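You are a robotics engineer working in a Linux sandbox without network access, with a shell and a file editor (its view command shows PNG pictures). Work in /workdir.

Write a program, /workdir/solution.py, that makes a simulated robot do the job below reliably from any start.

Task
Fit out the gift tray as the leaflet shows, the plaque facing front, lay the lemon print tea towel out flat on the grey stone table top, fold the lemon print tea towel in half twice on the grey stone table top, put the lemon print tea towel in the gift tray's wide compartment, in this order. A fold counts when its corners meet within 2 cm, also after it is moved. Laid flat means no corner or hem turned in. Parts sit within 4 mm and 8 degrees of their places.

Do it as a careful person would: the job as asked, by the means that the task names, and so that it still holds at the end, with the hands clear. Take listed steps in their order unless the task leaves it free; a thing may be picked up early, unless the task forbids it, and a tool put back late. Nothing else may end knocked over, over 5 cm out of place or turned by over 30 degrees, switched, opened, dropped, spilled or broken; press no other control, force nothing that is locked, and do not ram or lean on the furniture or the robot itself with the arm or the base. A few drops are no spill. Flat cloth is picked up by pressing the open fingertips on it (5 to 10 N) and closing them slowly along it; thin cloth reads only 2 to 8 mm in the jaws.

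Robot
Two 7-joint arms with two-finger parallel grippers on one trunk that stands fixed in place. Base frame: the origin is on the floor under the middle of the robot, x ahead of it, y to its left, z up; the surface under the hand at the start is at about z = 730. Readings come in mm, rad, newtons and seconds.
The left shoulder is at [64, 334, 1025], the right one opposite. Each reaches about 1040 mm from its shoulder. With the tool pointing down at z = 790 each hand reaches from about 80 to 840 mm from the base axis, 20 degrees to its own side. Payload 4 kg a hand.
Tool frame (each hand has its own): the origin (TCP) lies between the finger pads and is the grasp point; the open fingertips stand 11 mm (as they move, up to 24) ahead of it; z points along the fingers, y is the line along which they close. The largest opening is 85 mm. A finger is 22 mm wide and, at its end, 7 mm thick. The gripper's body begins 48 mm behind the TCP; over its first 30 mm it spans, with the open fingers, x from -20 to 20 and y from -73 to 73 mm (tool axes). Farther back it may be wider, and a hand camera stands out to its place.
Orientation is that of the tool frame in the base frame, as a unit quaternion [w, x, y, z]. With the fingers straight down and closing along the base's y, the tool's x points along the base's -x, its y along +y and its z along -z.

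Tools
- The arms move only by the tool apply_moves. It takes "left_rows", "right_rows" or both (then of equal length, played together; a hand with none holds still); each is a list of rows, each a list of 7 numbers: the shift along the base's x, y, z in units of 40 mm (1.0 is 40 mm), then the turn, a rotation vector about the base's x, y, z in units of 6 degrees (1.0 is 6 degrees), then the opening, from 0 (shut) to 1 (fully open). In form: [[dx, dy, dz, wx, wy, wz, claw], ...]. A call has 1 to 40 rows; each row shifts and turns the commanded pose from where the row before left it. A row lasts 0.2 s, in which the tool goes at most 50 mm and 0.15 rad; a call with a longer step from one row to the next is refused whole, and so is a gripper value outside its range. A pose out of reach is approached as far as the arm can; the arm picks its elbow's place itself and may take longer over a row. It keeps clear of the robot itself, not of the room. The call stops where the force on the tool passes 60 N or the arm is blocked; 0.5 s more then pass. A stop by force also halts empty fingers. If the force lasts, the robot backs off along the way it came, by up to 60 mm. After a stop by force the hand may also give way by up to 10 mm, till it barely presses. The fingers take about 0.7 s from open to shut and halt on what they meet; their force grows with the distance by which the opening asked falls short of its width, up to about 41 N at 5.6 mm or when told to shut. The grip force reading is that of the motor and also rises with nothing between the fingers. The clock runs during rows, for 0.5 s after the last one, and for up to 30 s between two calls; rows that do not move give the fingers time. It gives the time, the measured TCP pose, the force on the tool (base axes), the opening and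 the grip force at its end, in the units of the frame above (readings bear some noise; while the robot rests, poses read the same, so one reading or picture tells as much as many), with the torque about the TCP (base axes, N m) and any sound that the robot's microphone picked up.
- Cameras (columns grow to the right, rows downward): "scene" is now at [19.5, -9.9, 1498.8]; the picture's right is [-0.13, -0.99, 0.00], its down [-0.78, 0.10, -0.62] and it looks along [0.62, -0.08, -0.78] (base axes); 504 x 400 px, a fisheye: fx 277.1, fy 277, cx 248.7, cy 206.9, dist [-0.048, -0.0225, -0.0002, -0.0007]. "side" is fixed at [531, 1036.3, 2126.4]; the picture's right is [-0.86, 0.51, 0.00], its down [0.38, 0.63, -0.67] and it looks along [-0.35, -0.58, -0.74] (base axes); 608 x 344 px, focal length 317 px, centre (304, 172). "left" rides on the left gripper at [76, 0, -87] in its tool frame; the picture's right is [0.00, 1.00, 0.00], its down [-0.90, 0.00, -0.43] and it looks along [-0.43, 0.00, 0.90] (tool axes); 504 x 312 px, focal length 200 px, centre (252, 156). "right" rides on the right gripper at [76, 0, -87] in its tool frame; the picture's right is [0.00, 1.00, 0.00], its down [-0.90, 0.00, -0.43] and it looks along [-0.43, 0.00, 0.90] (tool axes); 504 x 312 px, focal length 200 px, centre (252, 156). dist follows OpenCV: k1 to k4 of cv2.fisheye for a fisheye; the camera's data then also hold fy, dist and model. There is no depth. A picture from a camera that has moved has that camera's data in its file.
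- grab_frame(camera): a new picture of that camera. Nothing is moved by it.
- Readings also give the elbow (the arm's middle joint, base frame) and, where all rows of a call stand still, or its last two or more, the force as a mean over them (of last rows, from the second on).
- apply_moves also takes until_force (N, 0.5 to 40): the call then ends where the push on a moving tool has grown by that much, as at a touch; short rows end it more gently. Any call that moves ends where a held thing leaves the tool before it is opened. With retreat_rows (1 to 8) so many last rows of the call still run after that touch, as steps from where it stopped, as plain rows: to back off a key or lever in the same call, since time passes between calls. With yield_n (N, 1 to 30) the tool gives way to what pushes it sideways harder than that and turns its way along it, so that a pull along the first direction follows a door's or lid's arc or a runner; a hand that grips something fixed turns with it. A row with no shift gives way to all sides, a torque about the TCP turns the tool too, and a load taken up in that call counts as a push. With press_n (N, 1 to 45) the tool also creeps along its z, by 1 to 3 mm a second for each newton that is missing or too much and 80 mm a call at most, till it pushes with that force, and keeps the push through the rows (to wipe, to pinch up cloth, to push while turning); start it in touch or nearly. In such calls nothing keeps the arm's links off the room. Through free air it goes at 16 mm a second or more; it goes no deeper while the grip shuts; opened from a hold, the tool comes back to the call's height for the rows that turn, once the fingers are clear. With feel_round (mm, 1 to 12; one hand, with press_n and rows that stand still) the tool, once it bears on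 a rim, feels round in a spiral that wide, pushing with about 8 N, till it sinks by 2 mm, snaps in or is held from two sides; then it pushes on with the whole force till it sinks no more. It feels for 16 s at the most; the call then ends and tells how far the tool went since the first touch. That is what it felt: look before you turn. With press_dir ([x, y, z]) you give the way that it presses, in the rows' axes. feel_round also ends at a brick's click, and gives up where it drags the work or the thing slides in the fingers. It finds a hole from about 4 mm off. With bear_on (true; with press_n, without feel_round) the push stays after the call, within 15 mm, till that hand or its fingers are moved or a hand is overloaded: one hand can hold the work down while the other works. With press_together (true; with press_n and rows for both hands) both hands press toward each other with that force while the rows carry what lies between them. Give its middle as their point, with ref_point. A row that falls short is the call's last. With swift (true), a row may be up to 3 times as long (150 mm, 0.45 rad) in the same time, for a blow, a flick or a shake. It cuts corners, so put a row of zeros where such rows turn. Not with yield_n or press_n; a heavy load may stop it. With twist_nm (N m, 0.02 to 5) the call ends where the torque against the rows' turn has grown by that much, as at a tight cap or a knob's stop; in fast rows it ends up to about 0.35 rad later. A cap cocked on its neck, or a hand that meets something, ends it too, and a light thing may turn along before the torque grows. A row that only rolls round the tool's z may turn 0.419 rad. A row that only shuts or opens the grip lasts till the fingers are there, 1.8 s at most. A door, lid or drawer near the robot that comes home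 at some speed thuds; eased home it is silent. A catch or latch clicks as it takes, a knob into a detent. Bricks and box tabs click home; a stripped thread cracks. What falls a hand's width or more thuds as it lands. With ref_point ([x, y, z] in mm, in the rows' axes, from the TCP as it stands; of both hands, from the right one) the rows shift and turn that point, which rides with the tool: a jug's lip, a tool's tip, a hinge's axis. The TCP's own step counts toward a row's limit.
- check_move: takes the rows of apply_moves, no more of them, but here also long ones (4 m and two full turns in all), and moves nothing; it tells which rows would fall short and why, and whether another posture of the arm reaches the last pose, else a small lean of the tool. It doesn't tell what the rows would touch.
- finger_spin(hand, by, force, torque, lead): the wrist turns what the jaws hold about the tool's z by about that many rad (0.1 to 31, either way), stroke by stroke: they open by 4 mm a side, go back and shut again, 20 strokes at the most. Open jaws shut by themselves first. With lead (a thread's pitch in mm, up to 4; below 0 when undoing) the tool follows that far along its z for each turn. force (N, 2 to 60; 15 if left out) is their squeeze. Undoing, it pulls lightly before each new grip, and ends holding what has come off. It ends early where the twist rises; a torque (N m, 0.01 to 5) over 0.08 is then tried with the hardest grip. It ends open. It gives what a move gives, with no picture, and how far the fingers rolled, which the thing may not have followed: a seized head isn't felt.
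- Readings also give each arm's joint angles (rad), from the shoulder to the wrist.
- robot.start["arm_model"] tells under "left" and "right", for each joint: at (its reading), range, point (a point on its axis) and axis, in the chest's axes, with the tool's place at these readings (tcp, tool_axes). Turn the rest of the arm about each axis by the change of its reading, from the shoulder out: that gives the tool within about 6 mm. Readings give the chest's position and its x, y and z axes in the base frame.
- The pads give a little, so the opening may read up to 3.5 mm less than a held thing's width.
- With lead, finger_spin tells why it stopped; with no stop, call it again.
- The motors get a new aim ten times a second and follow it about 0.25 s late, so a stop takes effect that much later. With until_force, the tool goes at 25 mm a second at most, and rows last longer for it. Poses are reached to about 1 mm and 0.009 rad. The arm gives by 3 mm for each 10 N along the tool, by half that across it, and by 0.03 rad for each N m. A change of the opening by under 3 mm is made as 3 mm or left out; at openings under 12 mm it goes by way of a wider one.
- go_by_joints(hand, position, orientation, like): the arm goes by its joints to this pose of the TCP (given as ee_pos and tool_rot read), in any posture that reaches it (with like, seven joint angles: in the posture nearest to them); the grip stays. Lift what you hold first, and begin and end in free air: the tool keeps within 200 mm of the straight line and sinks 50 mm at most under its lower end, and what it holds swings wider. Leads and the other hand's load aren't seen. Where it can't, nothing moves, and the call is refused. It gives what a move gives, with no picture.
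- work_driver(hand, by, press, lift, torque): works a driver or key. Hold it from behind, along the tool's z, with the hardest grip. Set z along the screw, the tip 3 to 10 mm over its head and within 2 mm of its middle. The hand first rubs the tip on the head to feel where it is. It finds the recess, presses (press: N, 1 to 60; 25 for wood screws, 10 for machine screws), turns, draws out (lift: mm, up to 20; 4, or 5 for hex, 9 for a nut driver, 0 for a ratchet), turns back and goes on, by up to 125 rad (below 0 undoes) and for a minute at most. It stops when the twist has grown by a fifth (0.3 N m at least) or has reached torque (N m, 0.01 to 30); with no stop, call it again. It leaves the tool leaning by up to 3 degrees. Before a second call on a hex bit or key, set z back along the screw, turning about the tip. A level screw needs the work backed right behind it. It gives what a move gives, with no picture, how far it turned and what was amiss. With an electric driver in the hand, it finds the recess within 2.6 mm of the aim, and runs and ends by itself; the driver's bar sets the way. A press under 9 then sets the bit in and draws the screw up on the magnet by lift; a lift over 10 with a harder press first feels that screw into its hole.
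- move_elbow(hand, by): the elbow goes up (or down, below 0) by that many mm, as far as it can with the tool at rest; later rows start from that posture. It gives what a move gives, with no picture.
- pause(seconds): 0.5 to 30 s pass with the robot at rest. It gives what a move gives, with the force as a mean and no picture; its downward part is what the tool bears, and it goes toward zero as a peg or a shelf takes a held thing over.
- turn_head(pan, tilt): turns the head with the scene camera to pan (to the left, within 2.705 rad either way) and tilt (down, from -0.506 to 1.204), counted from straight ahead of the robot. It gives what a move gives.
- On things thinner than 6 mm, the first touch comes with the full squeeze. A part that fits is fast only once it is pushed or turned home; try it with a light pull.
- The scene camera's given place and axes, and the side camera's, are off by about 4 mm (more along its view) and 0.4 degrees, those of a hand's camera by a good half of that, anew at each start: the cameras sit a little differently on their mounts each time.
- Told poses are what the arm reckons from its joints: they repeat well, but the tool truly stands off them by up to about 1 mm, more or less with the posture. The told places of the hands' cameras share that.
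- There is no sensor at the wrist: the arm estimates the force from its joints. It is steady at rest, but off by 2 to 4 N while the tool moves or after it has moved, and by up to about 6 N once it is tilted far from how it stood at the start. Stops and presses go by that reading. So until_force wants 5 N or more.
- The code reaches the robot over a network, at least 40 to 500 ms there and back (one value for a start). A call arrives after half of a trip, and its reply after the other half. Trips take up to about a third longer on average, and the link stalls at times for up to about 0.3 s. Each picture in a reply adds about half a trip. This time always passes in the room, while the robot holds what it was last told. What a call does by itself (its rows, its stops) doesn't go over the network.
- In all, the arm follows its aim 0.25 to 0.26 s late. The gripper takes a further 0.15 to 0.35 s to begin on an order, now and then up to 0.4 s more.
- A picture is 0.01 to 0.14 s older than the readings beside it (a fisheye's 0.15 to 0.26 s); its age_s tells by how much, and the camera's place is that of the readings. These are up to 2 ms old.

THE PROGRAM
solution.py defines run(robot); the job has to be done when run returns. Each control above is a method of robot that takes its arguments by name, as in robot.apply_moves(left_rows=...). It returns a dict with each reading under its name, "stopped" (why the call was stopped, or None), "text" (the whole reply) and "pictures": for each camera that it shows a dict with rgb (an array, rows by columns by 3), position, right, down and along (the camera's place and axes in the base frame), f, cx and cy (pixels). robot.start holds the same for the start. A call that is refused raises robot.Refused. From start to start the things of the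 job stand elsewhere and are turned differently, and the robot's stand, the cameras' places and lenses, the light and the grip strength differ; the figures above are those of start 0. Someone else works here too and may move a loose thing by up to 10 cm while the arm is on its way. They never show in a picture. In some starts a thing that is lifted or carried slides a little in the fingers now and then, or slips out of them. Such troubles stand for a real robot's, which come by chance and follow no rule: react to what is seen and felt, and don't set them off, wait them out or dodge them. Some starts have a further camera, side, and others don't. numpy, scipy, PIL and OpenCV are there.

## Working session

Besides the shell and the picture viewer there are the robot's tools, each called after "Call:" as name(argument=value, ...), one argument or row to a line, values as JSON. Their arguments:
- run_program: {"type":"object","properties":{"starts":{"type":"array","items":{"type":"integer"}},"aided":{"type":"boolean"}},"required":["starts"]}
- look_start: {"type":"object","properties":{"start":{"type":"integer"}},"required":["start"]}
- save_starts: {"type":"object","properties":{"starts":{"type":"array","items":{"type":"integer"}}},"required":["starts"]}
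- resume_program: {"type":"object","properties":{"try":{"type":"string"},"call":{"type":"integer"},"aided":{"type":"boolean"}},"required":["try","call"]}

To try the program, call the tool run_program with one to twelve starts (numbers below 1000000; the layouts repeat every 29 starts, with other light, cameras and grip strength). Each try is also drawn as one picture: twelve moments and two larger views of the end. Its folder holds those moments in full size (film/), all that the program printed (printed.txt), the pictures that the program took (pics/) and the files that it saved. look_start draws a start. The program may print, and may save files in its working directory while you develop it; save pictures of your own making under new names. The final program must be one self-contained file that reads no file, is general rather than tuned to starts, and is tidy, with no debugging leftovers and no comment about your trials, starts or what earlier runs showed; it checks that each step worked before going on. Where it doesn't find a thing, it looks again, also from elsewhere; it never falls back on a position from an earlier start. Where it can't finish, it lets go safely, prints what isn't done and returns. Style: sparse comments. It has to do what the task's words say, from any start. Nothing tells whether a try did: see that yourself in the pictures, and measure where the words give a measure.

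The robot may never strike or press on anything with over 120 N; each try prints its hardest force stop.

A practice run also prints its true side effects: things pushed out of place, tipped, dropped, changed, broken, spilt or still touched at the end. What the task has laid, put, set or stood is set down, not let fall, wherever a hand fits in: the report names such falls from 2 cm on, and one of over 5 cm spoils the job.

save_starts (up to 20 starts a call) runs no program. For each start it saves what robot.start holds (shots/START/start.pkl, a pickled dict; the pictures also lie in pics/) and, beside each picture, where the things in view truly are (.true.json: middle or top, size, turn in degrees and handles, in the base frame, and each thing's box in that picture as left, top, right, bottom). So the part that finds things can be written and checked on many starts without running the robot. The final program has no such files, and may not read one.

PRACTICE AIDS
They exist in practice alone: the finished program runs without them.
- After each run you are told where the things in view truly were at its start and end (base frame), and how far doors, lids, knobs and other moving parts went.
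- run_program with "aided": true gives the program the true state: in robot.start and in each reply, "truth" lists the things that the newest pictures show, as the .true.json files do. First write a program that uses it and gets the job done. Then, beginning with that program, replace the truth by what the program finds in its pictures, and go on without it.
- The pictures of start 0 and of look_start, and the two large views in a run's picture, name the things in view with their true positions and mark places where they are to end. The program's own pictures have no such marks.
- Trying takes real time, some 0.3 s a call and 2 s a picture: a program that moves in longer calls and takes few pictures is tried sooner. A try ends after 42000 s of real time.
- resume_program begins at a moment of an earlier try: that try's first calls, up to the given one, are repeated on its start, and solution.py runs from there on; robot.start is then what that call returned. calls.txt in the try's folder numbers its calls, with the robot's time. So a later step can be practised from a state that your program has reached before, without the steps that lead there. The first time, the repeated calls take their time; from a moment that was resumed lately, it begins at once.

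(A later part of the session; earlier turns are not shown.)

```bash
cd /workdir && cat src/d_motion.py src/t_cloth.py
```

```text
class Mover(Rig):
    """Moves that mind the arms' reach and the room."""

    def __init__(self, robot):
        super().__init__(robot)
        self.arm = {h: Arm(h, robot.start) for h in HANDS}
        self.table = None
        self.solids = {}
        self.load = {}

    def floor(self):
        return self.table.origin[2]

    def room(self, points, only=None):
        """How far these points of the table lie from the named things, or from all and the table's front edge."""
        gaps = [distance(points) for name in only or self.solids if name != "arm" for distance in self.solids.get(name, [])]
        return np.min(gaps + [self.table.into(points)[..., 0] + 1000 * bool(only)], axis=0)

    def clearance(self, h, p, R, opening, skip=(), load=None):
        points, radii = self.arm[h].balls(p, R, opening)
        if load is not None:
            points, radii = np.vstack([points, load @ R.T + p]), np.r_[radii, np.zeros(len(load))]
        gaps = [(distance(points) - radii).min() for name, group in self.solids.items() if name not in skip
                for distance in group]
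        return min(gaps, default=100.0)

    def apart(self, poses):
        (a, ra), (b, rb) = (self.arm[h].balls(*poses[h], 50) for h in HANDS)
        return float((np.linalg.norm(a[:, None] - b[None], axis=-1) - ra[:, None] - rb[None]).min())

    def cost(self, h, p, R, opening, skip=(), rises=(0,), room=12.0):
        """Infinite for a pose out of reach or in collision; small for an easy one with room around it."""
        strain = max(self.arm[h].strain(p + rise * UP, R) for rise in rises)
        if strain >= 1:
            return np.inf
        gap = min(self.clearance(h, p + rise * UP, R, opening, skip) for rise in rises)
        return np.inf if gap < 1 else strain ** 2 + 3 * max(0, 1 - gap / room) ** 2

    def there(self, h, p, R, mm=6.0, degrees=3.0):
        return norm(self.pos(h) - p) < mm and np.degrees(norm(rotvec(R @ self.rot(h).T))) < degrees

    def raise_elbow(self, h, slack=60.0):
        p, R = self.pose(h)
        top = self.arm[h].elbow(p - HAND_LENGTH * R[:, 2])
        elbow = np.array(self.now[h + "_elbow"])
        if norm(top - elbow) > slack:
            self.call("move_elbow", hand=h, by=float(max(top[2] - elbow[2], 0) + 10))

    def unwind(self, h):
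        """Brings a wrist that has rolled over back to its usual side."""
        joints = self.joints(h)
        if abs(joints[4]) < 1.9:
            return
        u, v, z = self.table.into(self.pos(h))
        self.aim[h] = self.pose(h)
        self.move({h: [(self.table.out([u, v, max(z, 200)]), None), (self.table.out([min(u, 300), max(v, -250), max(z, 200)]), None)]})
        p = self.table.out([200, 250 if h == "left" else -120, 300])
        R = tool(self.arm[h].azimuth(p))
        x, y, z, w = Rotation.from_matrix(R).as_quat()
        try:
            self.call("go_by_joints", hand=h, position=p.tolist(), orientation=[w, x, y, z], like=list(self.robot.start[h + "_joint angles"]))
        except self.robot.Refused:
            raise Trouble(f"the {h} wrist cannot be turned back") from None
        self.aim[h] = self.pose(h)

    def route(self, h, p, R, height):
        p0, R0 = self.aim[h]
        a, b = (at(p0, max(p0[2], height)), R0), (at(p, max(p[2], height)), R)
        fine, kept = self.arm[h].between(a, b) + [b], [a]
        for pose, (q, S) in zip(fine, fine[1:]):
            if norm(q - kept[-1][0]) > 44 or np.degrees(norm(rotvec(S @ kept[-1][1].T))) > 7.9:
                kept.append(pose)
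        return [a] + [self.dodged(h, *pose) for pose in kept[1:]] + [b, (np.asarray(p, float), R)]

    def dodged(self, h, p, R):
        """A pose on the way, shifted off the wall and the leaflet as far as is needed."""
        low = [name for name in self.solids if name not in ("room", "leaflet")]
        for shift in sorted(((u, v, 0) for u in range(-120, 61, 20) for v in range(0, 221, 20)), key=norm):
            q = p + self.table.R @ shift
            if self.clearance(h, q, R, JAW, low, self.load.get(h)) > 18 and (not any(shift) or self.arm[h].strain(q, R) < 1):
                return q, R
        return p, R

    def stages(self, h, way):
        """The elbow drifts sideways as the hand turns, so near a wall the way is cut into short stages."""
        stages, turned = [[]], 0.0
        for (_, before, *_), pose in zip(way[:1] + way, way):
            elbow = self.arm[h].elbow(pose[0] - HAND_LENGTH * pose[1][:, 2])
            turned += np.degrees(norm(rotvec(pose[1] @ before.T)))
            if turned > max(20, (self.room(elbow, ["room"]) - 60) / 1.5):
                stages, turned = stages + [[]], 0.0
            stages[-1].append(pose)
        return stages

    def travel(self, h, p, R, height=0.0, opening=None, step=45.0):
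        """Goes to a pose by way of the given height."""
        for attempt in range(3):
            self.unwind(h)
            claw = self.claw[h] if opening is None else opening / JAW
            way = [(q, S, claw) for q, S in self.route(h, p, R, height)]
            for k, stage in enumerate(self.stages(h, [way[0][:2]] + way[1:])):
                if k:
                    self.raise_elbow(h, 25)
                stopped = self.move({h: stage}, step=step)
                if stopped:
                    break
            if self.there(h, p, R):
                return self.raise_elbow(h, 25 if self.room(np.array(self.now[h + "_elbow"]), ["room"]) < 170 else 60)
            self.aim[h] = self.pose(h)
            back = unit(at(self.arm[h].shoulder + [420, 0, 0] - self.pos(h), 0))
            self.go(h, self.pos(h) + 25 * back + [0, 0, 20 if self.pos(h)[2] < 1000 else -20])
            self.raise_elbow(h)
        raise Trouble(f"the {h} hand does not get to {np.round(p)}")

    def touch(self, h, p, force=6.0):
        """Moves toward p till something is met; tells whether it was."""
        return bool(self.go(h, p, until_force=force))

    def view_pose(self, h, target, distance, yaws=None, pitch=15.0):
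        """A pose whose camera has the target in the part of the picture that the fingers leave free."""
        arm, best = self.arm[h], (np.inf, None)
        base = arm.azimuth(target)
        for rank, yaw in enumerate(base + np.arange(-150, 151, 30) if yaws is None else yaws):
            for extra in (0, -15, 15, 30, 45):
                R = tool(yaw, pitch + extra)
                p = target - distance * (R @ unit([-0.22, 0, 1])) - R @ CAMERA_AT
                cost = self.cost(h, p, R, JAW, room=35) + abs(extra) / 25
                cost += np.degrees(norm(rotvec(R @ self.aim[h][1].T))) / 250 if yaws is None else rank / 10
                best = min(best, (cost, (p, R)), key=lambda b: b[0])
        if best[1] is None:
            raise Trouble(f"no view of {np.round(target)} for the {h} hand")
        return best[1]

    def look(self, h, target, distance, yaws=None, pitch=15.0):
        p, R = self.view_pose(h, np.asarray(target, float), distance, yaws, pitch)
        self.travel(h, p, R, min(p[2], 880), None if h in self.load else JAW)
        return self.frame(h)

    def park(self, h, wide=20):
        arm = self.arm[h]
        u, v, z = self.table.into(at(arm.shoulder + 420 * direction(wide if h == "left" else -wide), 1080))
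        p = self.table.out([u, max(v, -440), z])
        self.travel(h, p, tool(arm.azimuth(p)), 880)


LONG, SHORT = 450.0, 320.0
HEM = 13.0
STITCH = 3.0


def left_of(d):
    return np.cross(UP, d)


def unburnt(pic):
    """The picture with what is too bright for the camera counted as very bright."""
    colour = pic["colour"].copy()
    burnt = pic["rgb"][..., :2].min(-1) >= 249
    colour[burnt] *= np.maximum(1.35 / colour[burnt, :1], 1)
    return dict(pic, colour=colour)


def cloth_mask(colour, usable, step):
    """The towel and its stripe. Where glare takes the cream away, cloth is what is lighter than the table nearby."""
    light, yellow, red = tints(colour, 0.7)
    cream = opened((yellow > 0.13) & (red < 0.045) & (light > 0.3) & usable, 1)
    lemon = opened((yellow > 0.45) & (red < 0.03 + 0.08 * yellow) & usable, 1)
    bare = (usable & ~near(cream | (yellow < -0.16), 35 / step) & (light > 0.6)).astype(np.float32)
    ground = cv2.GaussianBlur(colour[..., 0] * bare, (0, 0), 25 / step) + 1e-4
    ground /= cv2.GaussianBlur(bare, (0, 0), 25 / step) + 1e-4
    bright = (colour[..., 0] > 1.13 * np.maximum(ground, 1)) & usable
    around = cv2.morphologyEx(colour[..., 0], cv2.MORPH_CLOSE, disc(9 / step))
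    stripe = (yellow < 0.03) & (colour[..., 0] < 0.72 * around) & closed(cream | bright, 9 / step)
    stripe |= (yellow < -0.2) & usable & near(cream | bright, 7 / step)
    glare = bright & (near(stripe, 11 / step) | near(lemon, 24 / step))
    parts = [b for b in blobs(closed(cream | stripe | lemon | glare, 2)) if (b & lemon).sum() > 300 / step ** 2]
    if not parts:
        raise Trouble("the towel is not in view")
    mask = opened(ndimage.binary_fill_holes(parts[0]), 2)
    return mask, stripe & mask


def outline_of(sheet, mask):
    """Evenly spaced points round a mask, with the mask to their left."""
    rim = max(cv2.findContours(mask.astype(np.uint8), cv2.RETR_EXTERNAL, cv2.CHAIN_APPROX_NONE)[0], key=len)
    line = sheet.point(ndimage.gaussian_filter1d(rim[:, 0, ::-1].astype(float), 1.5, axis=0, mode="wrap"))
    if np.cross(line, np.roll(line, -1, 0))[:, 2].sum() < 0:
        line = line[::-1]
    line = np.vstack([line, line[:1]])
    arc = np.r_[0, np.cumsum(np.linalg.norm(np.diff(line, axis=0), axis=1))]
    return np.stack([np.interp(np.arange(0, arc[-1], STITCH), arc, line[:, i]) for i in range(3)], 1)


class Nook:
    """A point of the outline with the ways onward and back from it; true for a corner of the towel itself."""

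    def __init__(self, index, tip, onward, back, true):
        self.index, self.tip, self.onward, self.back, self.true = index, tip, onward, back, true
        self.inward = unit(onward + back + 0.2 * left_of(onward - back))


class Side:
    """A stretch of hem on the outline, with the cloth to its left."""

    def __init__(self, first, last, length):
        self.first, self.last, self.length = first, last, length
        self.corners = first.true + last.true
        self.short = length < SHORT + 25 and self.corners == 2


class Cloth:
    """The towel as it shows from above: its outline, where that is a hem with its blue stripe, and its corners."""

    def __init__(self, sheet, colour, seen, allowed):
        self.sheet, self.colour, self.seen = sheet, colour, seen
        self.mask, self.stripe = cloth_mask(colour, seen & allowed, sheet.step)
        self.area = self.mask.sum() * sheet.step ** 2
        self.middle = sheet.points[self.mask].mean(0)
        self.depth = cv2.distanceTransform(self.mask.astype(np.uint8), cv2.DIST_L2, 5) * sheet.step
        self.outline = outline_of(sheet, self.mask)
        way = unit(self.shifted(4) - self.shifted(-4))
        inside = self.outline + np.arange(5, 22, 1.5)[:, None, None] * left_of(way)
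        striped = sheet.sample(self.stripe, inside).max(0) > 0.4
        self.hemmed = ndimage.uniform_filter1d(striped.astype(float), 11, mode="wrap") > 0.55
        a, b = unit(self.outline - self.shifted(-13)), unit(self.shifted(13) - self.outline)
        self.bend = np.degrees(np.arctan2(np.cross(a, b)[:, 2], (a * b).sum(1)))
        peaks = (self.bend > 52) & (self.bend == ndimage.maximum_filter1d(self.bend, 41, mode="wrap"))
        self.tips = [self.nook_at(k, True) for k in np.flatnonzero(peaks)]
        self.corners = [nook for nook in self.tips if nook.true]

    def shifted(self, count):
        return np.roll(self.outline, -count, 0)

    def nook_at(self, k, peak=False):
        n, runs = len(self.outline), (np.arange(3, 24), -np.arange(3, 24))
        ways = [unit(self.outline[(k + run[15:]) % n].mean(0) - self.outline[(k + run[:5]) % n].mean(0)) for run in runs]
        true = peak and min(self.hemmed[(k + run) % n].mean() for run in runs) > 0.7
        return Nook(k, self.outline[k], *ways, bool(true))

    def nook(self, score):
        """The tip at the point of the outline that scores highest."""
        k = int(np.argmax(score))
        tip = min(self.tips, key=lambda nook: norm(nook.tip - self.outline[k]), default=None)
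        return tip if tip and norm(tip.tip - self.outline[k]) < 25 else self.nook_at(k)

    def best_tip(self, score):
        """The tip that scores highest; a corner of the towel that lies clear of other layers counts for more."""
        def worth(nook):
            clear = self.bend[(nook.index + np.arange(-22, 23)) % len(self.bend)].min() > -40
            return score[nook.index] + nook.true * (25 + 90 * clear)
        return max(self.corners + [self.nook(score)], key=worth)

    def sides(self):
        """The hems that run from a corner to the next one, or as far as they show."""
        n, found = len(self.outline), []
        for corner in self.corners:
            for sense in (1, -1):
                ahead = (corner.index + sense * np.arange(8, int(1.05 * LONG / STITCH))) % n
                ends = ~self.hemmed[ahead] | (self.bend[ahead] < -45) | np.isin(ahead, [t.index for t in self.tips])
                if ends.any():
                    k = ahead[ends.argmax()]
                    end = self.nook(np.arange(n) == k)
                    if sense > 0 or not end.true:
                        pair = (corner, end)[::sense]
                        found.append(Side(*pair, (pair[1].index - pair[0].index) % n * STITCH))
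        return [side for side in found if side.length > 220 and norm(side.last.tip - side.first.tip) > 0.8 * side.length]

    def room_for(self, nook, closing, opening, margin=2.0):
        """The point nearest to a tip at which both open fingertips stand on the cloth, or None."""
        grid = np.stack(np.meshgrid(np.arange(-90, 91, 2.0), np.arange(-90, 91, 2.0), [0.0]), -1).reshape(-1, 3)
        feet = np.array([s * (opening / 2 + 6) * closing + t * 9 * left_of(closing) for s in (-1, 1) for t in (-1, 1)])
        depth = self.sheet.sample(self.depth, nook.tip + grid[:, None] + feet).min(1)
        far = np.where(depth > margin, np.linalg.norm(grid, axis=1), np.inf)
        return nook.tip + grid[far.argmin()] if far.min() < np.inf else None

    def box(self):
        """The least rectangle round the outline: its frame, with y the axis nearer to the base's y, and its size."""
        middle, size, angle = cv2.minAreaRect(self.outline[:, :2].astype(np.float32))
        quarters = int(round(angle / 90))
        return Place(at(middle, self.middle[2]), angle - 90 * quarters), np.roll(size, quarters)

    def quad(self):
        """The four outermost points: near right, far right, far left, near left."""
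        flat = self.box()[0].into(self.outline)
        return self.outline[np.argmax(flat[:, :2] @ np.array([[-1, 1, 1, -1], [-1, -1, 1, 1]]), 0)]

    def rim(self, point, inward):
        """Where the line through a point close to the outline crosses it."""
        line = self.outline - point
        close = (abs(line @ left_of(inward)) < 9) & (abs(line @ inward) < 60)
        return point + inward * (np.median(line[close] @ inward) if close.any() else 0)

    def blunt(self, corner):
        """How far a corner stays behind the point where its two hems would meet."""
        n = len(self.outline)
        a, b = (self.outline[(corner.index + run) % n].mean(0) for run in (np.arange(8, 24), -np.arange(8, 24)))
        normals = np.array([left_of(corner.onward), left_of(corner.back)])[:, :2]
        meet = np.linalg.lstsq(normals, [normals[0] @ a[:2], normals[1] @ b[:2]], rcond=None)[0]
        return float((corner.tip[:2] - meet) @ corner.inward[:2])

    def lies_flat(self):
        if len(self.corners) != 4 or self.hemmed.mean() < 0.98 or self.area < 0.92 * LONG * SHORT:
            return False
        sides = sorted(norm(a.tip - b.tip) for a, b in zip(self.corners, self.corners[1:] + self.corners[:1]))
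        return min(np.divide(sides, [SHORT, SHORT, LONG, LONG])) > 0.9 and max(map(self.blunt, self.corners)) < 10
```

```bash
cd /workdir && cat exp_head.py exp_tray.py exp_towel.py x4.py x2.py t8.py
```

```text
import time,pickle
LOG=[]; TRUTH={}
_call=Rig.call
OUT=open('out.txt','w')
def P(*a): print(*a,file=OUT,flush=True)
def call(self,name,**a):
    t=time.time(); r=_call(self,name,**a)
    for o in r.get('truth') or []: TRUTH[o['name']]=o
    LOG.append((name,a,{k:v for k,v in r.items() if k!='pictures'},time.time()-t))
    if name=='grab_frame': pickle.dump(LOG,open('log.pkl','wb'))
    odd=[l[:130] for l in r['text'].split('\n') if 'short' in l or ('stopped' in l and 'as was asked' not in l)]
    if odd and name!='check_move': P('  !',len(LOG),odd)
    return r
Rig.call=call
def thing(g,n):
    for o in g.robot.start.get('truth') or []: TRUTH.setdefault(o['name'],o)
    for t in TRUTH.values():
        if n in t['name']: return t
NAMES={'divider':'tray divider','plaque':'gift plaque','candle':'citrus candle','green cup':'green gift cup','yellow cup':'yellow gift cup','blue cup':'blue gift cup'}
def err(a,b): return np.r_[b.into(a.origin)[:2],wrap(a.yaw-b.yaw)].round(1).tolist() if a is not None else None
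def plc(o): return Place(at(o['centre'],730),o['yaw'])
def true_place(g,part):
    o=thing(g,NAMES[part.name]); return Place(o['centre'],o['yaw']-(90 if part is PLAQUE else 0),o['tilt'] if o['tilt']>10 else 0)
def L(v,n=1): return np.round(v,n).tolist()
T0=time.time()
def guarded(f):
    def run(robot):
        try: f(robot)
        except Exception:
            import traceback; P(traceback.format_exc()[-450:])
        pickle.dump(LOG,open('log.pkl','wb'))
    return run
def tdiff(g,part,pl):
    o=thing(g,NAMES[part.name])
    if pl is None or o is None: return None
    d=pl.into(o['centre']) if not part.round else np.array(o['centre'])-pl.origin
    return '%s%s'%(L(d),' tilt%d/%.0f'%(o['tilt'],pl.tilt) if o['tilt']>2 or pl.tilt>2 else '')
def tag(*t): LOG[-1][2]['tag']=tuple((x.origin,x.R) if isinstance(x,Place) else x for x in t)
class TrayDev:
    def take_stock(s,pic,parts):
        LOG[-1][2]['mount']=s.mount; super().take_stock(pic,parts); bad=[p.name for p in parts if p not in s.places or thing(s,NAMES[p.name]) and norm(s.places[p].origin-thing(s,NAMES[p.name])['centre'])>5]
        if bad: P('stock',bad)
    def plan(s,part):
        c,f=super().plan(part); P(part.name,c.hand[0],'cost %.1f'%c.cost,PITCHES[c.pitch],'w%.0f'%c.across,'seat' if f else 'bench%.0f'%c.target.place.tilt,'c%d'%len(LOG)); return c,f
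    def confirmed(s,pic,part,place,*a):
        tag('near',part.name,place); r=super().confirmed(pic,part,place,*a)
        if r is None: f,sc=s.fitted([pic],part,place); P('    unconfirmed %.2f'%sc,L(f.origin-place.origin),'true',tdiff(s,part,place))
        return r
    def sighted(s,c,o):
        r=super().sighted(c,o); P('    see',tdiff(s,c.part,r)); return r
    def insert(s,c):
        n=len(LOG); r=super().insert(c); P('    down',r,L(s.pos('right')[2]-c.end()[0][2]),[k for e in LOG[n:] for k in('press_n','feel_round') if k in e[1]]); return r
    def is_seated(s,part):
        r=super().is_seated(part); tag('after',part.name); o=thing(s,NAMES[part.name])
        P('    seated',r,*((L(plc(thing(s,'wooden gift')).into(o['centre'])-part.seat),o['tilt']) if o else ())); return r
    def peer(s,part,place,eye):
        r=super().peer(part,place,eye); tag('peer',part.name,place,eye); P('    peer %.2f'%r[1],tdiff(s,part,r[0])); return r
    def advance(s,part):
        try: return super().advance(part)
        except Trouble as e: P('    TROUBLE',str(e)[4:],'c%d'%len(LOG),L(s.table.into(s.pos('right')),0),s.width('right')); raise
def tw(g): return thing(g,'towel')
def cor(g): return np.array(tw(g)['own_corners'])
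T0=time.time()
def say(g,m):
    P('%s c=%d t=%.0f r=%.0f'%(m,len(LOG),g.now['time'],time.time()-T0),(g.table.into(cor(g))).round().astype(int).tolist(),tw(g)['lies_open'],g.width('left'),g.width('right'))
def show_cloth(c,extra=()):
    im=np.clip(c.colour*150,0,255).astype(np.uint8)[...,::-1].copy(); im[~c.seen]//=3
    ix=lambda p:tuple(int(v) for v in np.round(c.sheet.index(p)[::-1]))
    for p,h in zip(c.outline,c.hemmed):
        if not h: cv2.circle(im,ix(p),1,(255,0,255),-1)
    for n in c.tips: cv2.circle(im,ix(n.tip),7,(0,0,255) if n.true else (255,255,255),2)
    for p in extra: cv2.drawMarker(im,ix(np.array(p)),(0,0,0),cv2.MARKER_TILTED_CROSS,9,1)
    return im
def calls():
    return len(LOG)
class Dev(TrayDev,Folder):
    n=0; im=None
    def frame(s,c):
        r=super().frame(c); f=lambda p:(p.origin.tolist(),p.yaw)
        if s.bed: LOG[-1][2]['state']=dict(table=f(s.table),tray=f(s.tray),board=f(s.board),leaflet=f(s.leaflet),bed=f(s.bed),run_out=float(s.run_out),mount=s.mount.tolist(),grey={k:v.tolist() for k,v in s.grey.items()})
        return r
    def save(s):
        k=int(np.clip(s.last.sheet.index(s.last.middle)[1]-204,0,s.im.shape[1]-407)); cv2.imwrite('cloth_%02d.png'%s.n,s.im[:400,k:k+407][::-1,::-1])
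    def cloth_seen(s,*a,**k):
        c=super().cloth_seen(*a,**k); s.n+=1; s.last=c; s.im=show_cloth(c,cor(s)); s.save()
        q=c.corners; say(s,'S%d%s a=%.2f n=%d'%(s.n,a[0][0],c.area/LONG/SHORT,len(q))+(' %s %s hem=%.2f'%([round(norm(a.tip-b.tip)) for a,b in zip(q,q[1:]+q[:1])],[round(c.blunt(k)) for k in q],c.hemmed.mean()) if len(q)==4 else ''))
        return c
    def pinch(s,poses,*a,**k):
        for h,pose in poses.items() if s.im is not None else ():
            tip=pose[0]+TIP*pose[1][:,2]; ix=lambda p:tuple(int(v) for v in np.round(s.last.sheet.index(p)[::-1]))
            o=(a[0] if a else PINCH)/2+3
            for e in (o,-o): cv2.line(s.im,ix(tip+e*pose[1][:,1]-11*unit(at(pose[1][:,0],0))),ix(tip+e*pose[1][:,1]+11*unit(at(pose[1][:,0],0))),(255,0,0) if h=='left' else (0,0,0),3)
            s.save()
        w=super().pinch(poses,*a,**k); P('   pinch',*['%s %s/%.0f'%(h,s.width(h),s.now[h+'_grasp_force']) for h in poses]); return w
    def slide(s,name,a,b,*k):
        n=len(LOG); super().slide(name,a,b,*k); P('   slid',name,round(norm(a.origin-b.origin)),'F',max(round(norm(e[2].get(h+'_contact_force',0))) for e in LOG[n:] for h in HANDS))
    def carry(s,ways,*a,**k):
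        r=None
        try: r=super().carry(ways,*a,**k); return r
        except Trouble as e: P('   carry failed',e); raise
        finally: P('   carried',[s.width(h) for h in ways],'span %.0f'%norm(s.tip('left')-s.tip('right')) if len(ways)>1 else '','taut' if r else '')
    def shake_out(s,holds,sense):
        P('   shake',{1:'away',-1:'toward'}[sense],[int(holds[h].nook.true) for h in HANDS]); super().shake_out(holds,sense)
    def put_down(s):
        import traceback; P('   put_down',traceback.format_exc().split('\n')[-2][11:]); super().put_down()
def gaps(g):
    c=cor(g); return sorted(round(norm(c[i]-c[j])) for i in range(4) for j in range(i))
class Again:
    def __init__(s,robot):
        s.r=robot; s.start=dict(robot.start); s.start.update(robot.pause(seconds=0.5)); now=dict(s.start); s.start.update(STATE['start']); s.now=now
        s.start['pictures']={'scene':{'position':np.array([20,0,1499.])}}; s.start['truth']=robot.start.get('truth')
    def __getattr__(s,k): return getattr(s.r,k)
def resumed(robot,cls=Dev):
    r=Again(robot); g=cls(r); g.now.update(r.now); S=STATE
    g.set_table(Place(*S['table'])); g.set_tray(Place(*S['tray'])); g.set_board(Place(*S['board'])); g.leaflet=Place(*S['leaflet'])
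    g.solids["leaflet"]=[easel(g.leaflet,(-215,-104,-50),(215,96,270),26)]; g.mount=np.array(S['mount'],float); g.grey={k:np.array(v) for k,v in S['grey'].items()}
    if 'bed' in S:
        g.bed,g.run_out=Place(*S['bed']),S['run_out']
        for p in PARTS: g.note(p,g.seat(p))
    else: g.choose_bed()
    return g
class X(Dev):
    def carry(s,ways,*a,**k):
        w=next(iter(ways.values())); n=max(i for i in range(1,len(w)) if norm(w[i][0]-w[i-1][0])<.01)
        s.gaze(np.mean([x[n][0] for x in ways.values()],0)-100*UP)
        super().carry({h:x[:n-2] for h,x in ways.items()},*a,**k); s.frame('scene'); s.frame('right'); say(s,'HANG')
        r=super().carry({h:x[n:] for h,x in ways.items()},*a,**k); s.frame('scene'); s.frame('right'); say(s,'LAID'); return r
@guarded
def run(robot):
    g=resumed(robot,X); cloth=g.view_bed()
    lay=g.second_fold(cloth,60,8)
    cloth=g.view_bed(lay.out([-90,0,0]),300); P('FOLD2',cloth.box()[1].round(),gaps(g))
    g.put_in_tray(cloth,lay)
    g.look('right',g.tray.out([-46,0,0]),300); say(g,'END'); P('TRAY',gaps(g))
def aside(h, tip, neighbour):
    line = at(neighbour - tip, 0)
    lean = np.interp(tip[2] - LEVEL, (20, 150), (20, 16) if h == "left" else (6, 16))
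    return np.cross(unit(line), UP) * np.radians(lean * ramp(-norm(line), -230, -120))
class X(TrayDev,Fitter): pass
@guarded
def run(robot):
    g=X(robot); g.fit_out()
    P('DONE t',g.now['time'],'real %.0f'%(time.time()-T0))
from lib import *
import time
LF=pickle.load(open('leaflets.pkl','rb'))
def world(s,cls=Fitter):
    g=cls(Still(start(s))); T=truth(s); g.set_table(tbl(s)); g.set_tray(plc(T['wooden gift tray'])); g.set_board(plc(T['cup board']))
    g.solids['leaflet']=[easel(plc(LF[s]) if s in LF else g.table.inner([600,-290,0],-90),(-215,-104,-50),(215,96,270),26)]
    for p in PARTS:
        o=T[NAMES[p.name]]; g.note(p,Place(o['centre'],o['yaw']-(90 if p is PLAQUE else 0),p.lying if o['tilt']>10 else 0))
    return g
if __name__=='__main__':
  for s in range(29):
    g=world(s); txt=[]; t0=time.time()
    for p in PARTS:
        t=''
        for k in range(4):
            try: c,f=g.plan(p)
            except Trouble: t+='NONE'; break
            t+='%s%.1f@%d%s%s>'%('L' if c.hand=='left' else '',c.cost,PITCHES[c.pitch],'W' if c.across==60 else '','ly' if c.target.place.tilt>1 else ''); g.note(p,c.target.place)
            if f: break
        g.note(p,g.seat(p)); txt.append(t[:-1] if t.count('>')>1 or c.cost>1 or 'NONE' in t else '.')
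    print(s,' '.join(txt))
```

```bash
cd /workdir && cat src/g_scene.py
```

```text
LEVEL = 730.0
TABLE_DEEP, TABLE_HALF = 800.0, 600.0
TABLE_EDGES = np.vstack([edge([0, -560, 0], [0, 560, 0], [-1, 0, 0], 29), edge([30, TABLE_HALF, 0], [700, TABLE_HALF, 0], [0, 1, 0], 16)])
LEAFLET_EDGES = np.vstack([edge([-195, -96, 3], [195, -96, 3], [0, -135, -262], 10),
                           edge([-210, -85, 24], [-210, 20, 228], [-1, 0, 0], 8), edge([210, -85, 24], [210, 20, 228], [1, 0, 0], 6)])
BOARD_HALF, BOARD_TOP = np.array([85.0, 140.0]), 8.0
BOARD_EDGES = rectangle(6 * UP, BOARD_HALF, (22, 14))
TRAY_FLOOR, INSERT_TOP, TRAY_TOP = 6.0, 18.0, 36.0
RINGS = {"blue": (100, -98), "yellow": (100, -40), "green": (100, 18), "orange": (100, 76)}
RING_RADIUS = 23.2
SLOT, GROOVES = (100, 116), (54, 0)
TRAY_EDGES = np.vstack([np.r_[at(ring, INSERT_TOP) + RING_RADIUS * direction(a), -direction(a)]
                        for ring in RINGS.values() for a in range(0, 360, 10)])
HUES = {"blue": (238, 42, 0.18), "green": (115, 42, 0.18), "yellow": (53, 13, 0.4), "orange": (29, 12, 0.66),
        "wood": (27, 14, 0.25)}


def likeness(colour, name, saturation=None):
    """From 0 to 1: how much each pixel has the named colour."""
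    if name == "brown":
        r, g, b = np.moveaxis(np.log(cv2.GaussianBlur(colour, (0, 0), 0.8) + 0.03), -1, 0)
        return ramp(r - g, 0.09, 0.21) * ramp(r - 2 * g + b - 0.06 * np.maximum(r, -1), -0.04, 0.04) * ramp(g - b, -0.04, 0.04)
    hue, width, least = HUES[name]
    least = saturation or least
    hsv = cv2.cvtColor(colour, cv2.COLOR_RGB2HSV)
    return ramp(-abs(wrap(hsv[..., 0] - hue)), -1.2 * width, -0.8 * width) * ramp(hsv[..., 1], least - 0.1, least + 0.1)


def stone(colour):
    light, yellow, red = tints(colour)
    return ramp(-np.hypot(yellow, 3 * red), -0.45, -0.08) * ramp(light, 0.35, 0.8)


def remounted(pic, mount):
    """The picture with its camera shifted (mm) and turned (degrees) in its own axes."""
    axes = np.array([pic["right"], pic["down"], pic["along"]])
    right, down, along = Rotation.from_rotvec(np.radians(mount[3:])).as_matrix() @ axes
    return dict(pic, position=pic["position"] + mount[:3] @ axes, right=right, down=down, along=along)


class Surveyor(Seer):
    """Finds the table and what stands on it."""

    def __init__(self, robot):
        super().__init__(robot)
        self.table = Place([250, -250, LEVEL], 0)
        self.tray = self.board = None
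        self.mount = np.zeros(6)

    def frame(self, camera):
        pic = super().frame(camera)
        return remounted(pic, self.mount) if camera == "right" else pic

    def gaze(self, target):
        line = target - self.robot.start["pictures"]["scene"]["position"]
        self.call("turn_head", pan=float(np.radians(heading(line))), tilt=float(min(np.arctan2(-line[2], norm(line[:2])), 1.2)))
        return self.frame("scene")

    def table_in(self, pics):
        views, base = [(pic, stone(pic["colour"])) for pic in pics], Place(LEVEL * UP, 0)
        guesses = grid_of(np.arange(100, 450, 25), np.arange(-750, 400, 25), np.arange(-21, 22, 3))
        guess = best_of(contrast(views, base, TABLE_EDGES[::2], 35), guesses)
        guess, _ = climb(contrast(views, base, TABLE_EDGES, 16), guess, (12, 12, 1.5), 2)
        place, _, fits = snapped(views, Place(at(guess, LEVEL), guess[2]), TABLE_EDGES, (24, 14))
        return place if min(fits.any(0)[:29].sum(), fits.any(0)[29:].sum()) > 5 else None

    def set_table(self, place):
        """The table stands in a corner of the room; in front of it, the side wall has a door."""
        self.table = place
        self.solids["room"] = [box(place, (-2000, -1500, -800), (2000, -TABLE_HALF, 2000)),
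                               box(place, (-2000, -1500, -800), (-80, 160 - TABLE_HALF, 2000)),
                               box(place, (TABLE_DEEP - 40, -1500, -800), (2000, 2000, 2000))]

    def leaflet_in(self, pics):
        views = [(pic, np.log(np.clip(ndimage.grey_closing(pic["colour"][..., 0], 5), 0.7, 2))) for pic in pics]
        guesses = grid_of(np.arange(420, 721, 20), np.arange(-440, 441, 20), np.arange(-130, -49, 8))
        guess = best_of(contrast(views, self.table, LEAFLET_EDGES, 18), guesses)
        guess, _ = climb(contrast(views, self.table, LEAFLET_EDGES, 14), guess, (8, 8, 3), 1)
        guess, score = climb(contrast(views, self.table, LEAFLET_EDGES, 7), guess, (6, 6, 2), 2)
        return Place(self.table.out(at(guess, 0)), self.table.yaw + guess[2]), score

    def tray_in(self, pic):
        """Looks for the row of coloured rings; a ring with its part in it counts half."""
        middle = on_level(pic, [pic["cx"], 0.75 * pic["cy"]], self.floor())
        sheet = Sheet(Place(middle, 0), (-330, -330), (330, 330), 3)
        colour, seen = sheet.draw([pic], INSERT_TOP)
        radius = 3 * np.hypot(*np.mgrid[-11:12, -11:12])
        ring, around = abs(radius - 19.5) < 3.5, abs(radius - 29) < 3.5
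        maps = [cv2.filter2D(likeness(colour, name, 0.35) * seen, -1, ring / ring.sum() - around / around.sum()) for name in RINGS]
        maps = [np.minimum(m, 0.6) * cv2.filter2D(stone(colour) * seen, -1, around / around.sum()) for m in maps]
        best = (-np.inf,)
        for yaw in range(0, 360, 2):
            shifts = Place([0, 0, 0], yaw).out([at(ring, 0) for ring in RINGS.values()]) / sheet.step
            total = sum(np.roll(m, -np.round(shift[:2]).astype(int), (0, 1)) for m, shift in zip(maps, shifts))
            best = max(best, (total.max(), total.argmax(), yaw))
        return self.tray_near(pic, Place(sheet.point(np.unravel_index(best[1], seen.shape)), best[2]))

    def tray_near(self, pic, place):
        return snapped([(pic, pic["colour"].min(-1))], place, TRAY_EDGES, (7, 5, 4))

    def board_in(self, pic):
        sheet = Sheet(self.table, (5, 15 - TABLE_HALF), (TABLE_DEEP - 10, TABLE_HALF - 20), 3)
        colour, seen = sheet.draw([pic], BOARD_TOP)
        self.solids.pop("board", None)
        wood = (likeness(colour, "wood") > 0.5) & seen & (self.room(sheet.points + UP, ("tray", "leaflet")) > 60)
        for blob in blobs(closed(opened(wood, 2), 4), 2000)[:1]:
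            views, middle = [(pic, likeness(pic["colour"], "wood"))], Place(sheet.points[blob].mean(0), self.table.yaw)
            guesses = grid_of(np.arange(-42, 43, 7), np.arange(-42, 43, 7), np.arange(-180, 0, 4))
            guess = best_of(contrast(views, middle, BOARD_EDGES[::2], 9), guesses)
            place, _, fits = snapped(views, Place(middle.out(at(guess, 0)), middle.yaw + guess[2]), BOARD_EDGES, (14, 8))
            if fits.mean() > 0.4:
                return place
        return None

    def set_tray(self, place):
        self.tray = place
        blocks = [((-150, -138), (150, 138), TRAY_FLOOR), ((58, -138), (150, 138), INSERT_TOP),
                  ((-150, -138), (-142, 138), TRAY_TOP), ((142, -138), (150, 138), TRAY_TOP),
                  ((-150, -138), (150, -130), TRAY_TOP), ((-150, 130), (150, 138), TRAY_TOP)]
        self.solids["tray"] = [box(place, (*low, -50), (*high, top)) for low, high, top in blocks]

    def follow_tray(self, pic):
        """Tells whether the tray shows about where it was."""
        place, _, fits = self.tray_near(pic, self.tray)
        if fits.mean() > 0.3:
            self.set_tray(place)
        return fits.mean() > 0.3

    def set_board(self, place):
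        self.board = place
        blocks = [(-BOARD_HALF, BOARD_HALF, BOARD_TOP), ((46, -112), (74, -84), 20), ((46, 84), (74, 112), 20),
                  ((-66, 108), (10, 136), 20)]
        self.solids["board"] = [box(place, (*low, -50), (*high, top)) for low, high, top in blocks]

    def overview(self, v, u=220, yaw=0, h="right"):
        yaws = self.table.yaw + yaw + np.array([0, -15, 15, -30, 30, -45, 45, -60, 60])
        return self.look(h, self.table.out([u, v, 0]), 400, yaws, 12)

    def find_tray(self):
        first = -380 if self.tray is None else max(self.table.into(self.tray.origin)[1], -380)
        for v, u in ((first, 190), (-300, 300), (0, 220), (380, 220)):
            pic = self.overview(v, u)
            place, _, fits = self.tray_in(pic)
            if fits.mean() > (0.6 if self.tray is None else 0.3):
                self.set_tray(place)
                return pic
        raise Trouble("the tray is not to be seen")

    def find_board(self):
        for v, u, yaw in ((385, 190, 85), (300, 280, 60), (0, 220, 0), (-380, 220, 0)):
            pic = self.overview(v, u, yaw)
            place = self.board_in(pic)
            if place:
                self.set_board(place)
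                return pic
        raise Trouble("the board with the parts is not to be seen")

    def survey(self):
        """Gives a picture of the board."""
        self.park("left", 55)
        scenes = []
        for pan in (-20, 0, -45):
            scenes.append(self.gaze(at(560 * direction(pan), LEVEL)))
            table = self.table_in(scenes)
            if table:
                break
        else:
            raise Trouble("the table is not to be seen")
        self.set_table(table)
        pics = [self.find_tray()]
        scenes.append(self.gaze(table.out([400, -150, 0])))
        pics.append(self.find_board())
        scenes.append(self.frame("scene"))
        self.set_table(snapped([(pic, stone(pic["colour"])) for pic in pics], table, TABLE_EDGES, (30, 12, 8))[0])
        self.leaflet = self.leaflet_in(scenes)[0]
        self.solids["leaflet"] = [easel(self.leaflet, (-215, -104, -50), (215, 96, 270), 26)]
        self.calibrate(pics[0])
        pic = remounted(pics[1], self.mount)
        self.set_board(self.board_in(pic) or self.board)
        return pic

    def calibrate(self, overview):
        """Learns how the right camera sits on its mount by looking at the rings with the hand turned several ways."""
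        p, pics = self.tray.out([45, 0, 125]), [overview]
        yaws = sorted(self.tray.yaw + np.arange(0, 360, 90), key=lambda yaw: wrap(yaw - self.arm["right"].azimuth(p)))
        for yaw in yaws:
            if self.cost("right", p, tool(yaw), JAW) < 2.5:
                self.travel("right", p, tool(yaw))
                pics.append(self.frame("right"))
        marks, rings = [], TRAY_EDGES[:, :3] + RING_RADIUS * TRAY_EDGES[:, 3:]
        for pic in pics:
            _, points, fits = self.tray_in(pic)
            marks.append((pic, project(pic, points[fits]), rings[fits[0]]))

        def misses(x):
            tray = self.tray.inner(at(x[6:8], 0), x[8])
            spots = [on_level(remounted(pic, x[:6]), uv, self.floor() + INSERT_TOP) - tray.out(ring) for pic, uv, ring in marks]
            return np.r_[np.linalg.norm(np.vstack(spots), axis=1) - RING_RADIUS - x[9], x[:3] / 3, x[3:6] * 3, x[9] * 3]
        x = least_squares(misses, np.zeros(10), loss="soft_l1").x
        self.mount = x[:6]
        self.set_tray(self.tray.inner(at(x[6:8], 0), x[8]))
```

```bash
cd /workdir && cat src/i_fitter.py
```

```text
PITCHES = np.arange(-80, 81, 10)
AHEAD, PLAY = 10.0, 9.0
CARRY_HEIGHT = 150.0


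class Holds:
    """What each way for a hand to hold a part in one place costs, by pitch and by the side of the camera."""

    def __init__(self, mover, part, place, h=FITS):
        self.part, self.place, self.hand = part, place, h
        self.sides = np.arange(0, 360, 15 if part.round else 90)
        self.costs = np.full((len(PITCHES), len(self.sides)), np.inf)
        low = [name for name in mover.solids if name not in ("room", "leaflet")]
        for i, j in np.ndindex(self.costs.shape):
            p, R = self.pose(i, j)
            opening = part.across(self.sides[j]) + PLAY
            if opening < JAW and R[2, 2] < -0.55 and mover.arm[h].strain(p, R) < 1:
                points, radii = mover.arm[h].balls(p, R, opening)
                if (points[:, 2] - radii).min() > mover.floor() + 1:
                    self.costs[i, j] = mover.cost(h, p, R, opening, (part.name,), (0, 80), 5) + (PITCHES[i] / 70) ** 2
            if np.isfinite(self.costs[i, j]):
                self.costs[i, j] += 3 * max(0, 1 - mover.clearance(h, p, R, opening, low) / 18) ** 2 + 8 * R[2, 1] ** 2

    def pose(self, i, j, place=None, held=AHEAD * UP):
        place = place or self.place
        R = place.R @ tool(self.sides[j], PITCHES[i])
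        return place.out(self.part.grip) - R @ held, R


class Carry:
    """The best way to take a part from one place to another: a pitch, and a side at either end."""

    def __init__(self, source, target, extra=0.0):
        self.source, self.target, self.part, self.hand = source, target, source.part, source.hand
        costs = source.costs[:, :, None] + target.costs[:, None, :]
        if not self.part.round:
            period = 180 if self.part is DIVIDER else 360
            costs += np.where((source.sides[:, None] - target.sides) % period, np.inf, 4 * (source.sides % 180 == 0))
        self.cost = costs.min() + extra
        self.pitch, self.first, self.last = np.unravel_index(costs.argmin(), costs.shape)
        self.across = self.part.across(source.sides[self.first])
        self.held = AHEAD * UP

    def start(self, place=None):
        return self.source.pose(self.pitch, self.first, place)

    def end(self, place=None):
        return self.target.pose(self.pitch, self.last, place, self.held)


class Fitter(Finder):
    """Brings the parts to their seats."""

    def settle(self, h, p, R):
        """Takes out what the arm falls short of a pose."""
        self.go(h, p, R)
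        for _ in range(2):
            if not self.there(h, p, R, 0.7, 0.3):
                self.go(h, self.aim[h][0] + 0.9 * (p - self.pos(h)), R @ self.rot(h).T @ self.aim[h][1])

    def bench(self, part, h):
        """A free spot, in the tray or on the board, at which a part is set down to be taken anew."""
        others = [each.name for each in PARTS if each is not part]
        if h == FITS:
            spots = [self.tray.out([-44, y, TRAY_FLOOR]) for y in (0, -55, 55)]
        else:
            spots = [self.board.out([56, y, BOARD_TOP]) for y in (0, -45, 45)]
        return max(spots, key=lambda spot: min(self.room(spot + 20 * UP, others), 60))

    def detours(self, source, seat):
        """Carries to the bench. A part that lies with its foot toward the arm may first have to be laid the other way round."""
        part, h = source.part, source.hand
        spot = self.bench(part, h)
        for yaw in [0] if part.round else self.tray.yaw + np.array([-37, 37]) if part is DIVIDER else range(0, 360, 20):
            place = part.resting(spot, yaw)
            if part is not PLAQUE or place.R[:, 0] @ direction(self.arm[FITS].azimuth(spot)) < 0.4:
                yield Carry(source, Holds(self, part, place, h), Carry(Holds(self, part, place), seat).cost + 2 + 2 * (h != FITS))
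        if part.round and source.place.tilt > 30 and norm(source.place.origin - spot) > 45:
            yield Carry(source, Holds(self, part, part.resting(spot, self.arm[FITS].azimuth(spot) + 180, True), h), seat.costs.min() + 7)

    def plan(self, part):
        place, seat = self.places[part], Holds(self, part, self.seat(part))
        source = Holds(self, part, place)
        carries = [Carry(source, seat, 0 if place.tilt < 3 else np.inf)]
        if carries[0].cost > 2:
            carries += self.detours(source, seat)
            if part is not DIVIDER and self.table.into(place.origin)[1] > 100:
                carries += self.detours(Holds(self, part, place, other(FITS)), seat)
        best = min(carries, key=lambda carry: carry.cost)
        if best.cost == np.inf:
            raise Trouble(f"the {part.name} cannot be reached")
        return best, best.target is seat

    def sighted(self, carry, opening):
        """Looks at the part from close by, just before it is taken."""
        h, part, place = carry.hand, carry.part, carry.source.place
        p, R = carry.start()
        if part is PLAQUE:
            pic = self.look(h, place.origin, 190, place.yaw + 180 + np.array([0, 20, -20, 40, -40]), 52)
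        else:
            self.travel(h, p + R @ ([40, 0, -125] if part is DIVIDER else [0, 0, -40]), R, self.floor() + CARRY_HEIGHT, opening)
            pic = self.frame(h)
        place = self.confirmed(pic, part, place, 20 if part is DIVIDER else 9)
        if place is None:
            raise Trouble(f"the {part.name} is not where it was")
        return self.centred(pic, place) if part is DIVIDER else place

    def pick(self, carry):
        h, part, across = carry.hand, carry.part, carry.across
        opening = across + max([PLAY] + [w for w in (14, 22) if self.clearance(h, *carry.start(), across + w, (part.name,)) > 3])
        place = self.sighted(carry, opening if part.round else JAW)
        p, R = carry.start(place)
        if not part.round:
            self.travel(h, p - 50 * R[:, 2], R, self.floor() + CARRY_HEIGHT, opening)
        self.settle(h, p - 32 * R[:, 2], R)
        if self.touch(h, self.aim[h][0] + 32 * R[:, 2], 12):
            raise Trouble(f"the fingers meet something at the {part.name}")
        self.grip(h, max(across - 9, 0))
        if not max(across - 8, 0.8) < self.width(h) < across + 4:
            raise Trouble(f"the {part.name} is not in the fingers")
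        p, R = self.pose(h)
        self.load[h] = (place.out(part.corners) - p) @ R
        carry.held = (place.out(part.grip) - p) @ R * [1, 0, 1]
        del self.solids[part.name]
        self.go(h, self.aim[h][0] + 24 * UP, step=12)

    def hover(self, h, p, R):
        width = self.width(h)
        self.travel(h, p, R, self.floor() + CARRY_HEIGHT)
        if self.width(h) < width - 2.5:
            raise Slipped("the part is no longer in the fingers")

    def release(self, h):
        self.aim[h] = self.aim[h] if self.there(h, *self.aim[h], 3) else self.pose(h)
        self.load.pop(h, None)
        self.grip(h, min(self.width(h) + PLAY + 1, JAW))
        p, R = self.aim[h]
        self.move({h: [(p - 34 * R[:, 2], R), (p - 34 * R[:, 2] + 30 * UP, R)]}, step=18)

    def set_down(self, carry, place):
        p, R = carry.end(place)
        self.hover(carry.hand, p + 18 * UP, R)
        self.touch(carry.hand, p - 4 * UP, 6)
        self.release(carry.hand)
        self.note(carry.part, place)

    def insert(self, carry):
        """Lowers the part into its seat, a plate with a slight stir that lets both its ends in; tells whether it went down."""
        part = carry.part
        p, R = carry.end()
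        self.hover(FITS, p + (part.depth + 45) * UP, R)
        if not self.follow_tray(self.frame(FITS)):
            self.find_tray()
            p, R = carry.end(self.seat(part))
            self.hover(FITS, p + (part.depth + 45) * UP, R)
        p, R = carry.end(self.seat(part))
        self.settle(FITS, p + (part.depth + 7) * UP, R)
        (top, R), claw = self.aim[FITS], self.claw[FITS]
        stir = [] if part.round else [top + 1.6 * direction(50 * k) - (6 + k / 2) * UP for k in range(15)] + [top - 14 * UP]
        self.move({FITS: [(q, R) for q in stir + [top - (part.depth + 11) * UP]]}, until_force=7)
        if self.pos(FITS)[2] > p[2] + 3:
            feel = {"feel_round": 3} if self.pos(FITS)[2] > p[2] + 7 else {}
            self.play({FITS: [(*self.aim[FITS], claw)] * 5}, press_n=14, press_dir=[0, 0, -1], **feel)
        return self.pos(FITS)[2] < p[2] + 4.5

    def is_seated(self, part):
        yaws = self.tray.yaw + np.array([0, 20, -20, 180, 160, 200, 40, -40, 140, 220, 90, -90])
        pic = self.look(FITS, self.tray.out([80, -25 * (part is PLAQUE), INSERT_TOP]), 250, yaws, 36)
        if not self.follow_tray(pic):
            pic = self.find_tray()
        return self.confirmed(pic, part, self.seat(part), 12 if part is DIVIDER else 5) is not None

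    def advance(self, part):
        """Takes a part to its seat, or to where it can be taken better; tells whether it is seated."""
        carry, final = self.plan(part)
        if carry.hand != FITS:
            self.park(FITS)
        self.pick(carry)
        if not final:
            self.set_down(carry, carry.target.place)
        elif self.insert(carry) or part is not DIVIDER:
            self.release(FITS)
            self.note(part, self.seat(part))
            if not self.is_seated(part):
                raise Trouble(f"the {part.name} does not sit right")
            return True
        else:
            self.set_down(carry, part.resting(self.bench(part, FITS), self.tray.yaw + 37))
        return False

    def clear_hands(self):
        for h in HANDS:
            if h in self.load or self.pos(h)[2] < self.floor() + 90:
                self.release(h)
        if self.arm["left"].azimuth(self.pos("left")) < 50:
            self.park("left", 55)

    def fit(self, part):
        last = None if part in self.places else self.board.origin
        for attempt in range(10):
            try:
                if last is not None:
                    self.locate(part, last)
                    if norm(self.places[part].origin - self.seat(part).origin) < 6 and self.is_seated(part):
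                        return
                if self.advance(part):
                    return
                last = None
            except Lost:
                raise
            except Trouble:
                held = [self.pos(h) for h in self.load]
                last = held[0] if held else self.places.get(part, self.board).origin
            self.clear_hands()
        raise Trouble(f"the {part.name} is not in its place")

    def fit_out(self):
        pic = self.survey()
        self.note(DIVIDER, self.board.inner([60, 0, BOARD_TOP + 23]))
        self.note(PLAQUE, self.board.inner([-27.6, 121.5, BOARD_TOP + 30], -90))
        for k, part in enumerate(PARTS):
            self.take_stock(self.find_board() if k else pic, PARTS[k:])
            self.fit(part)
```

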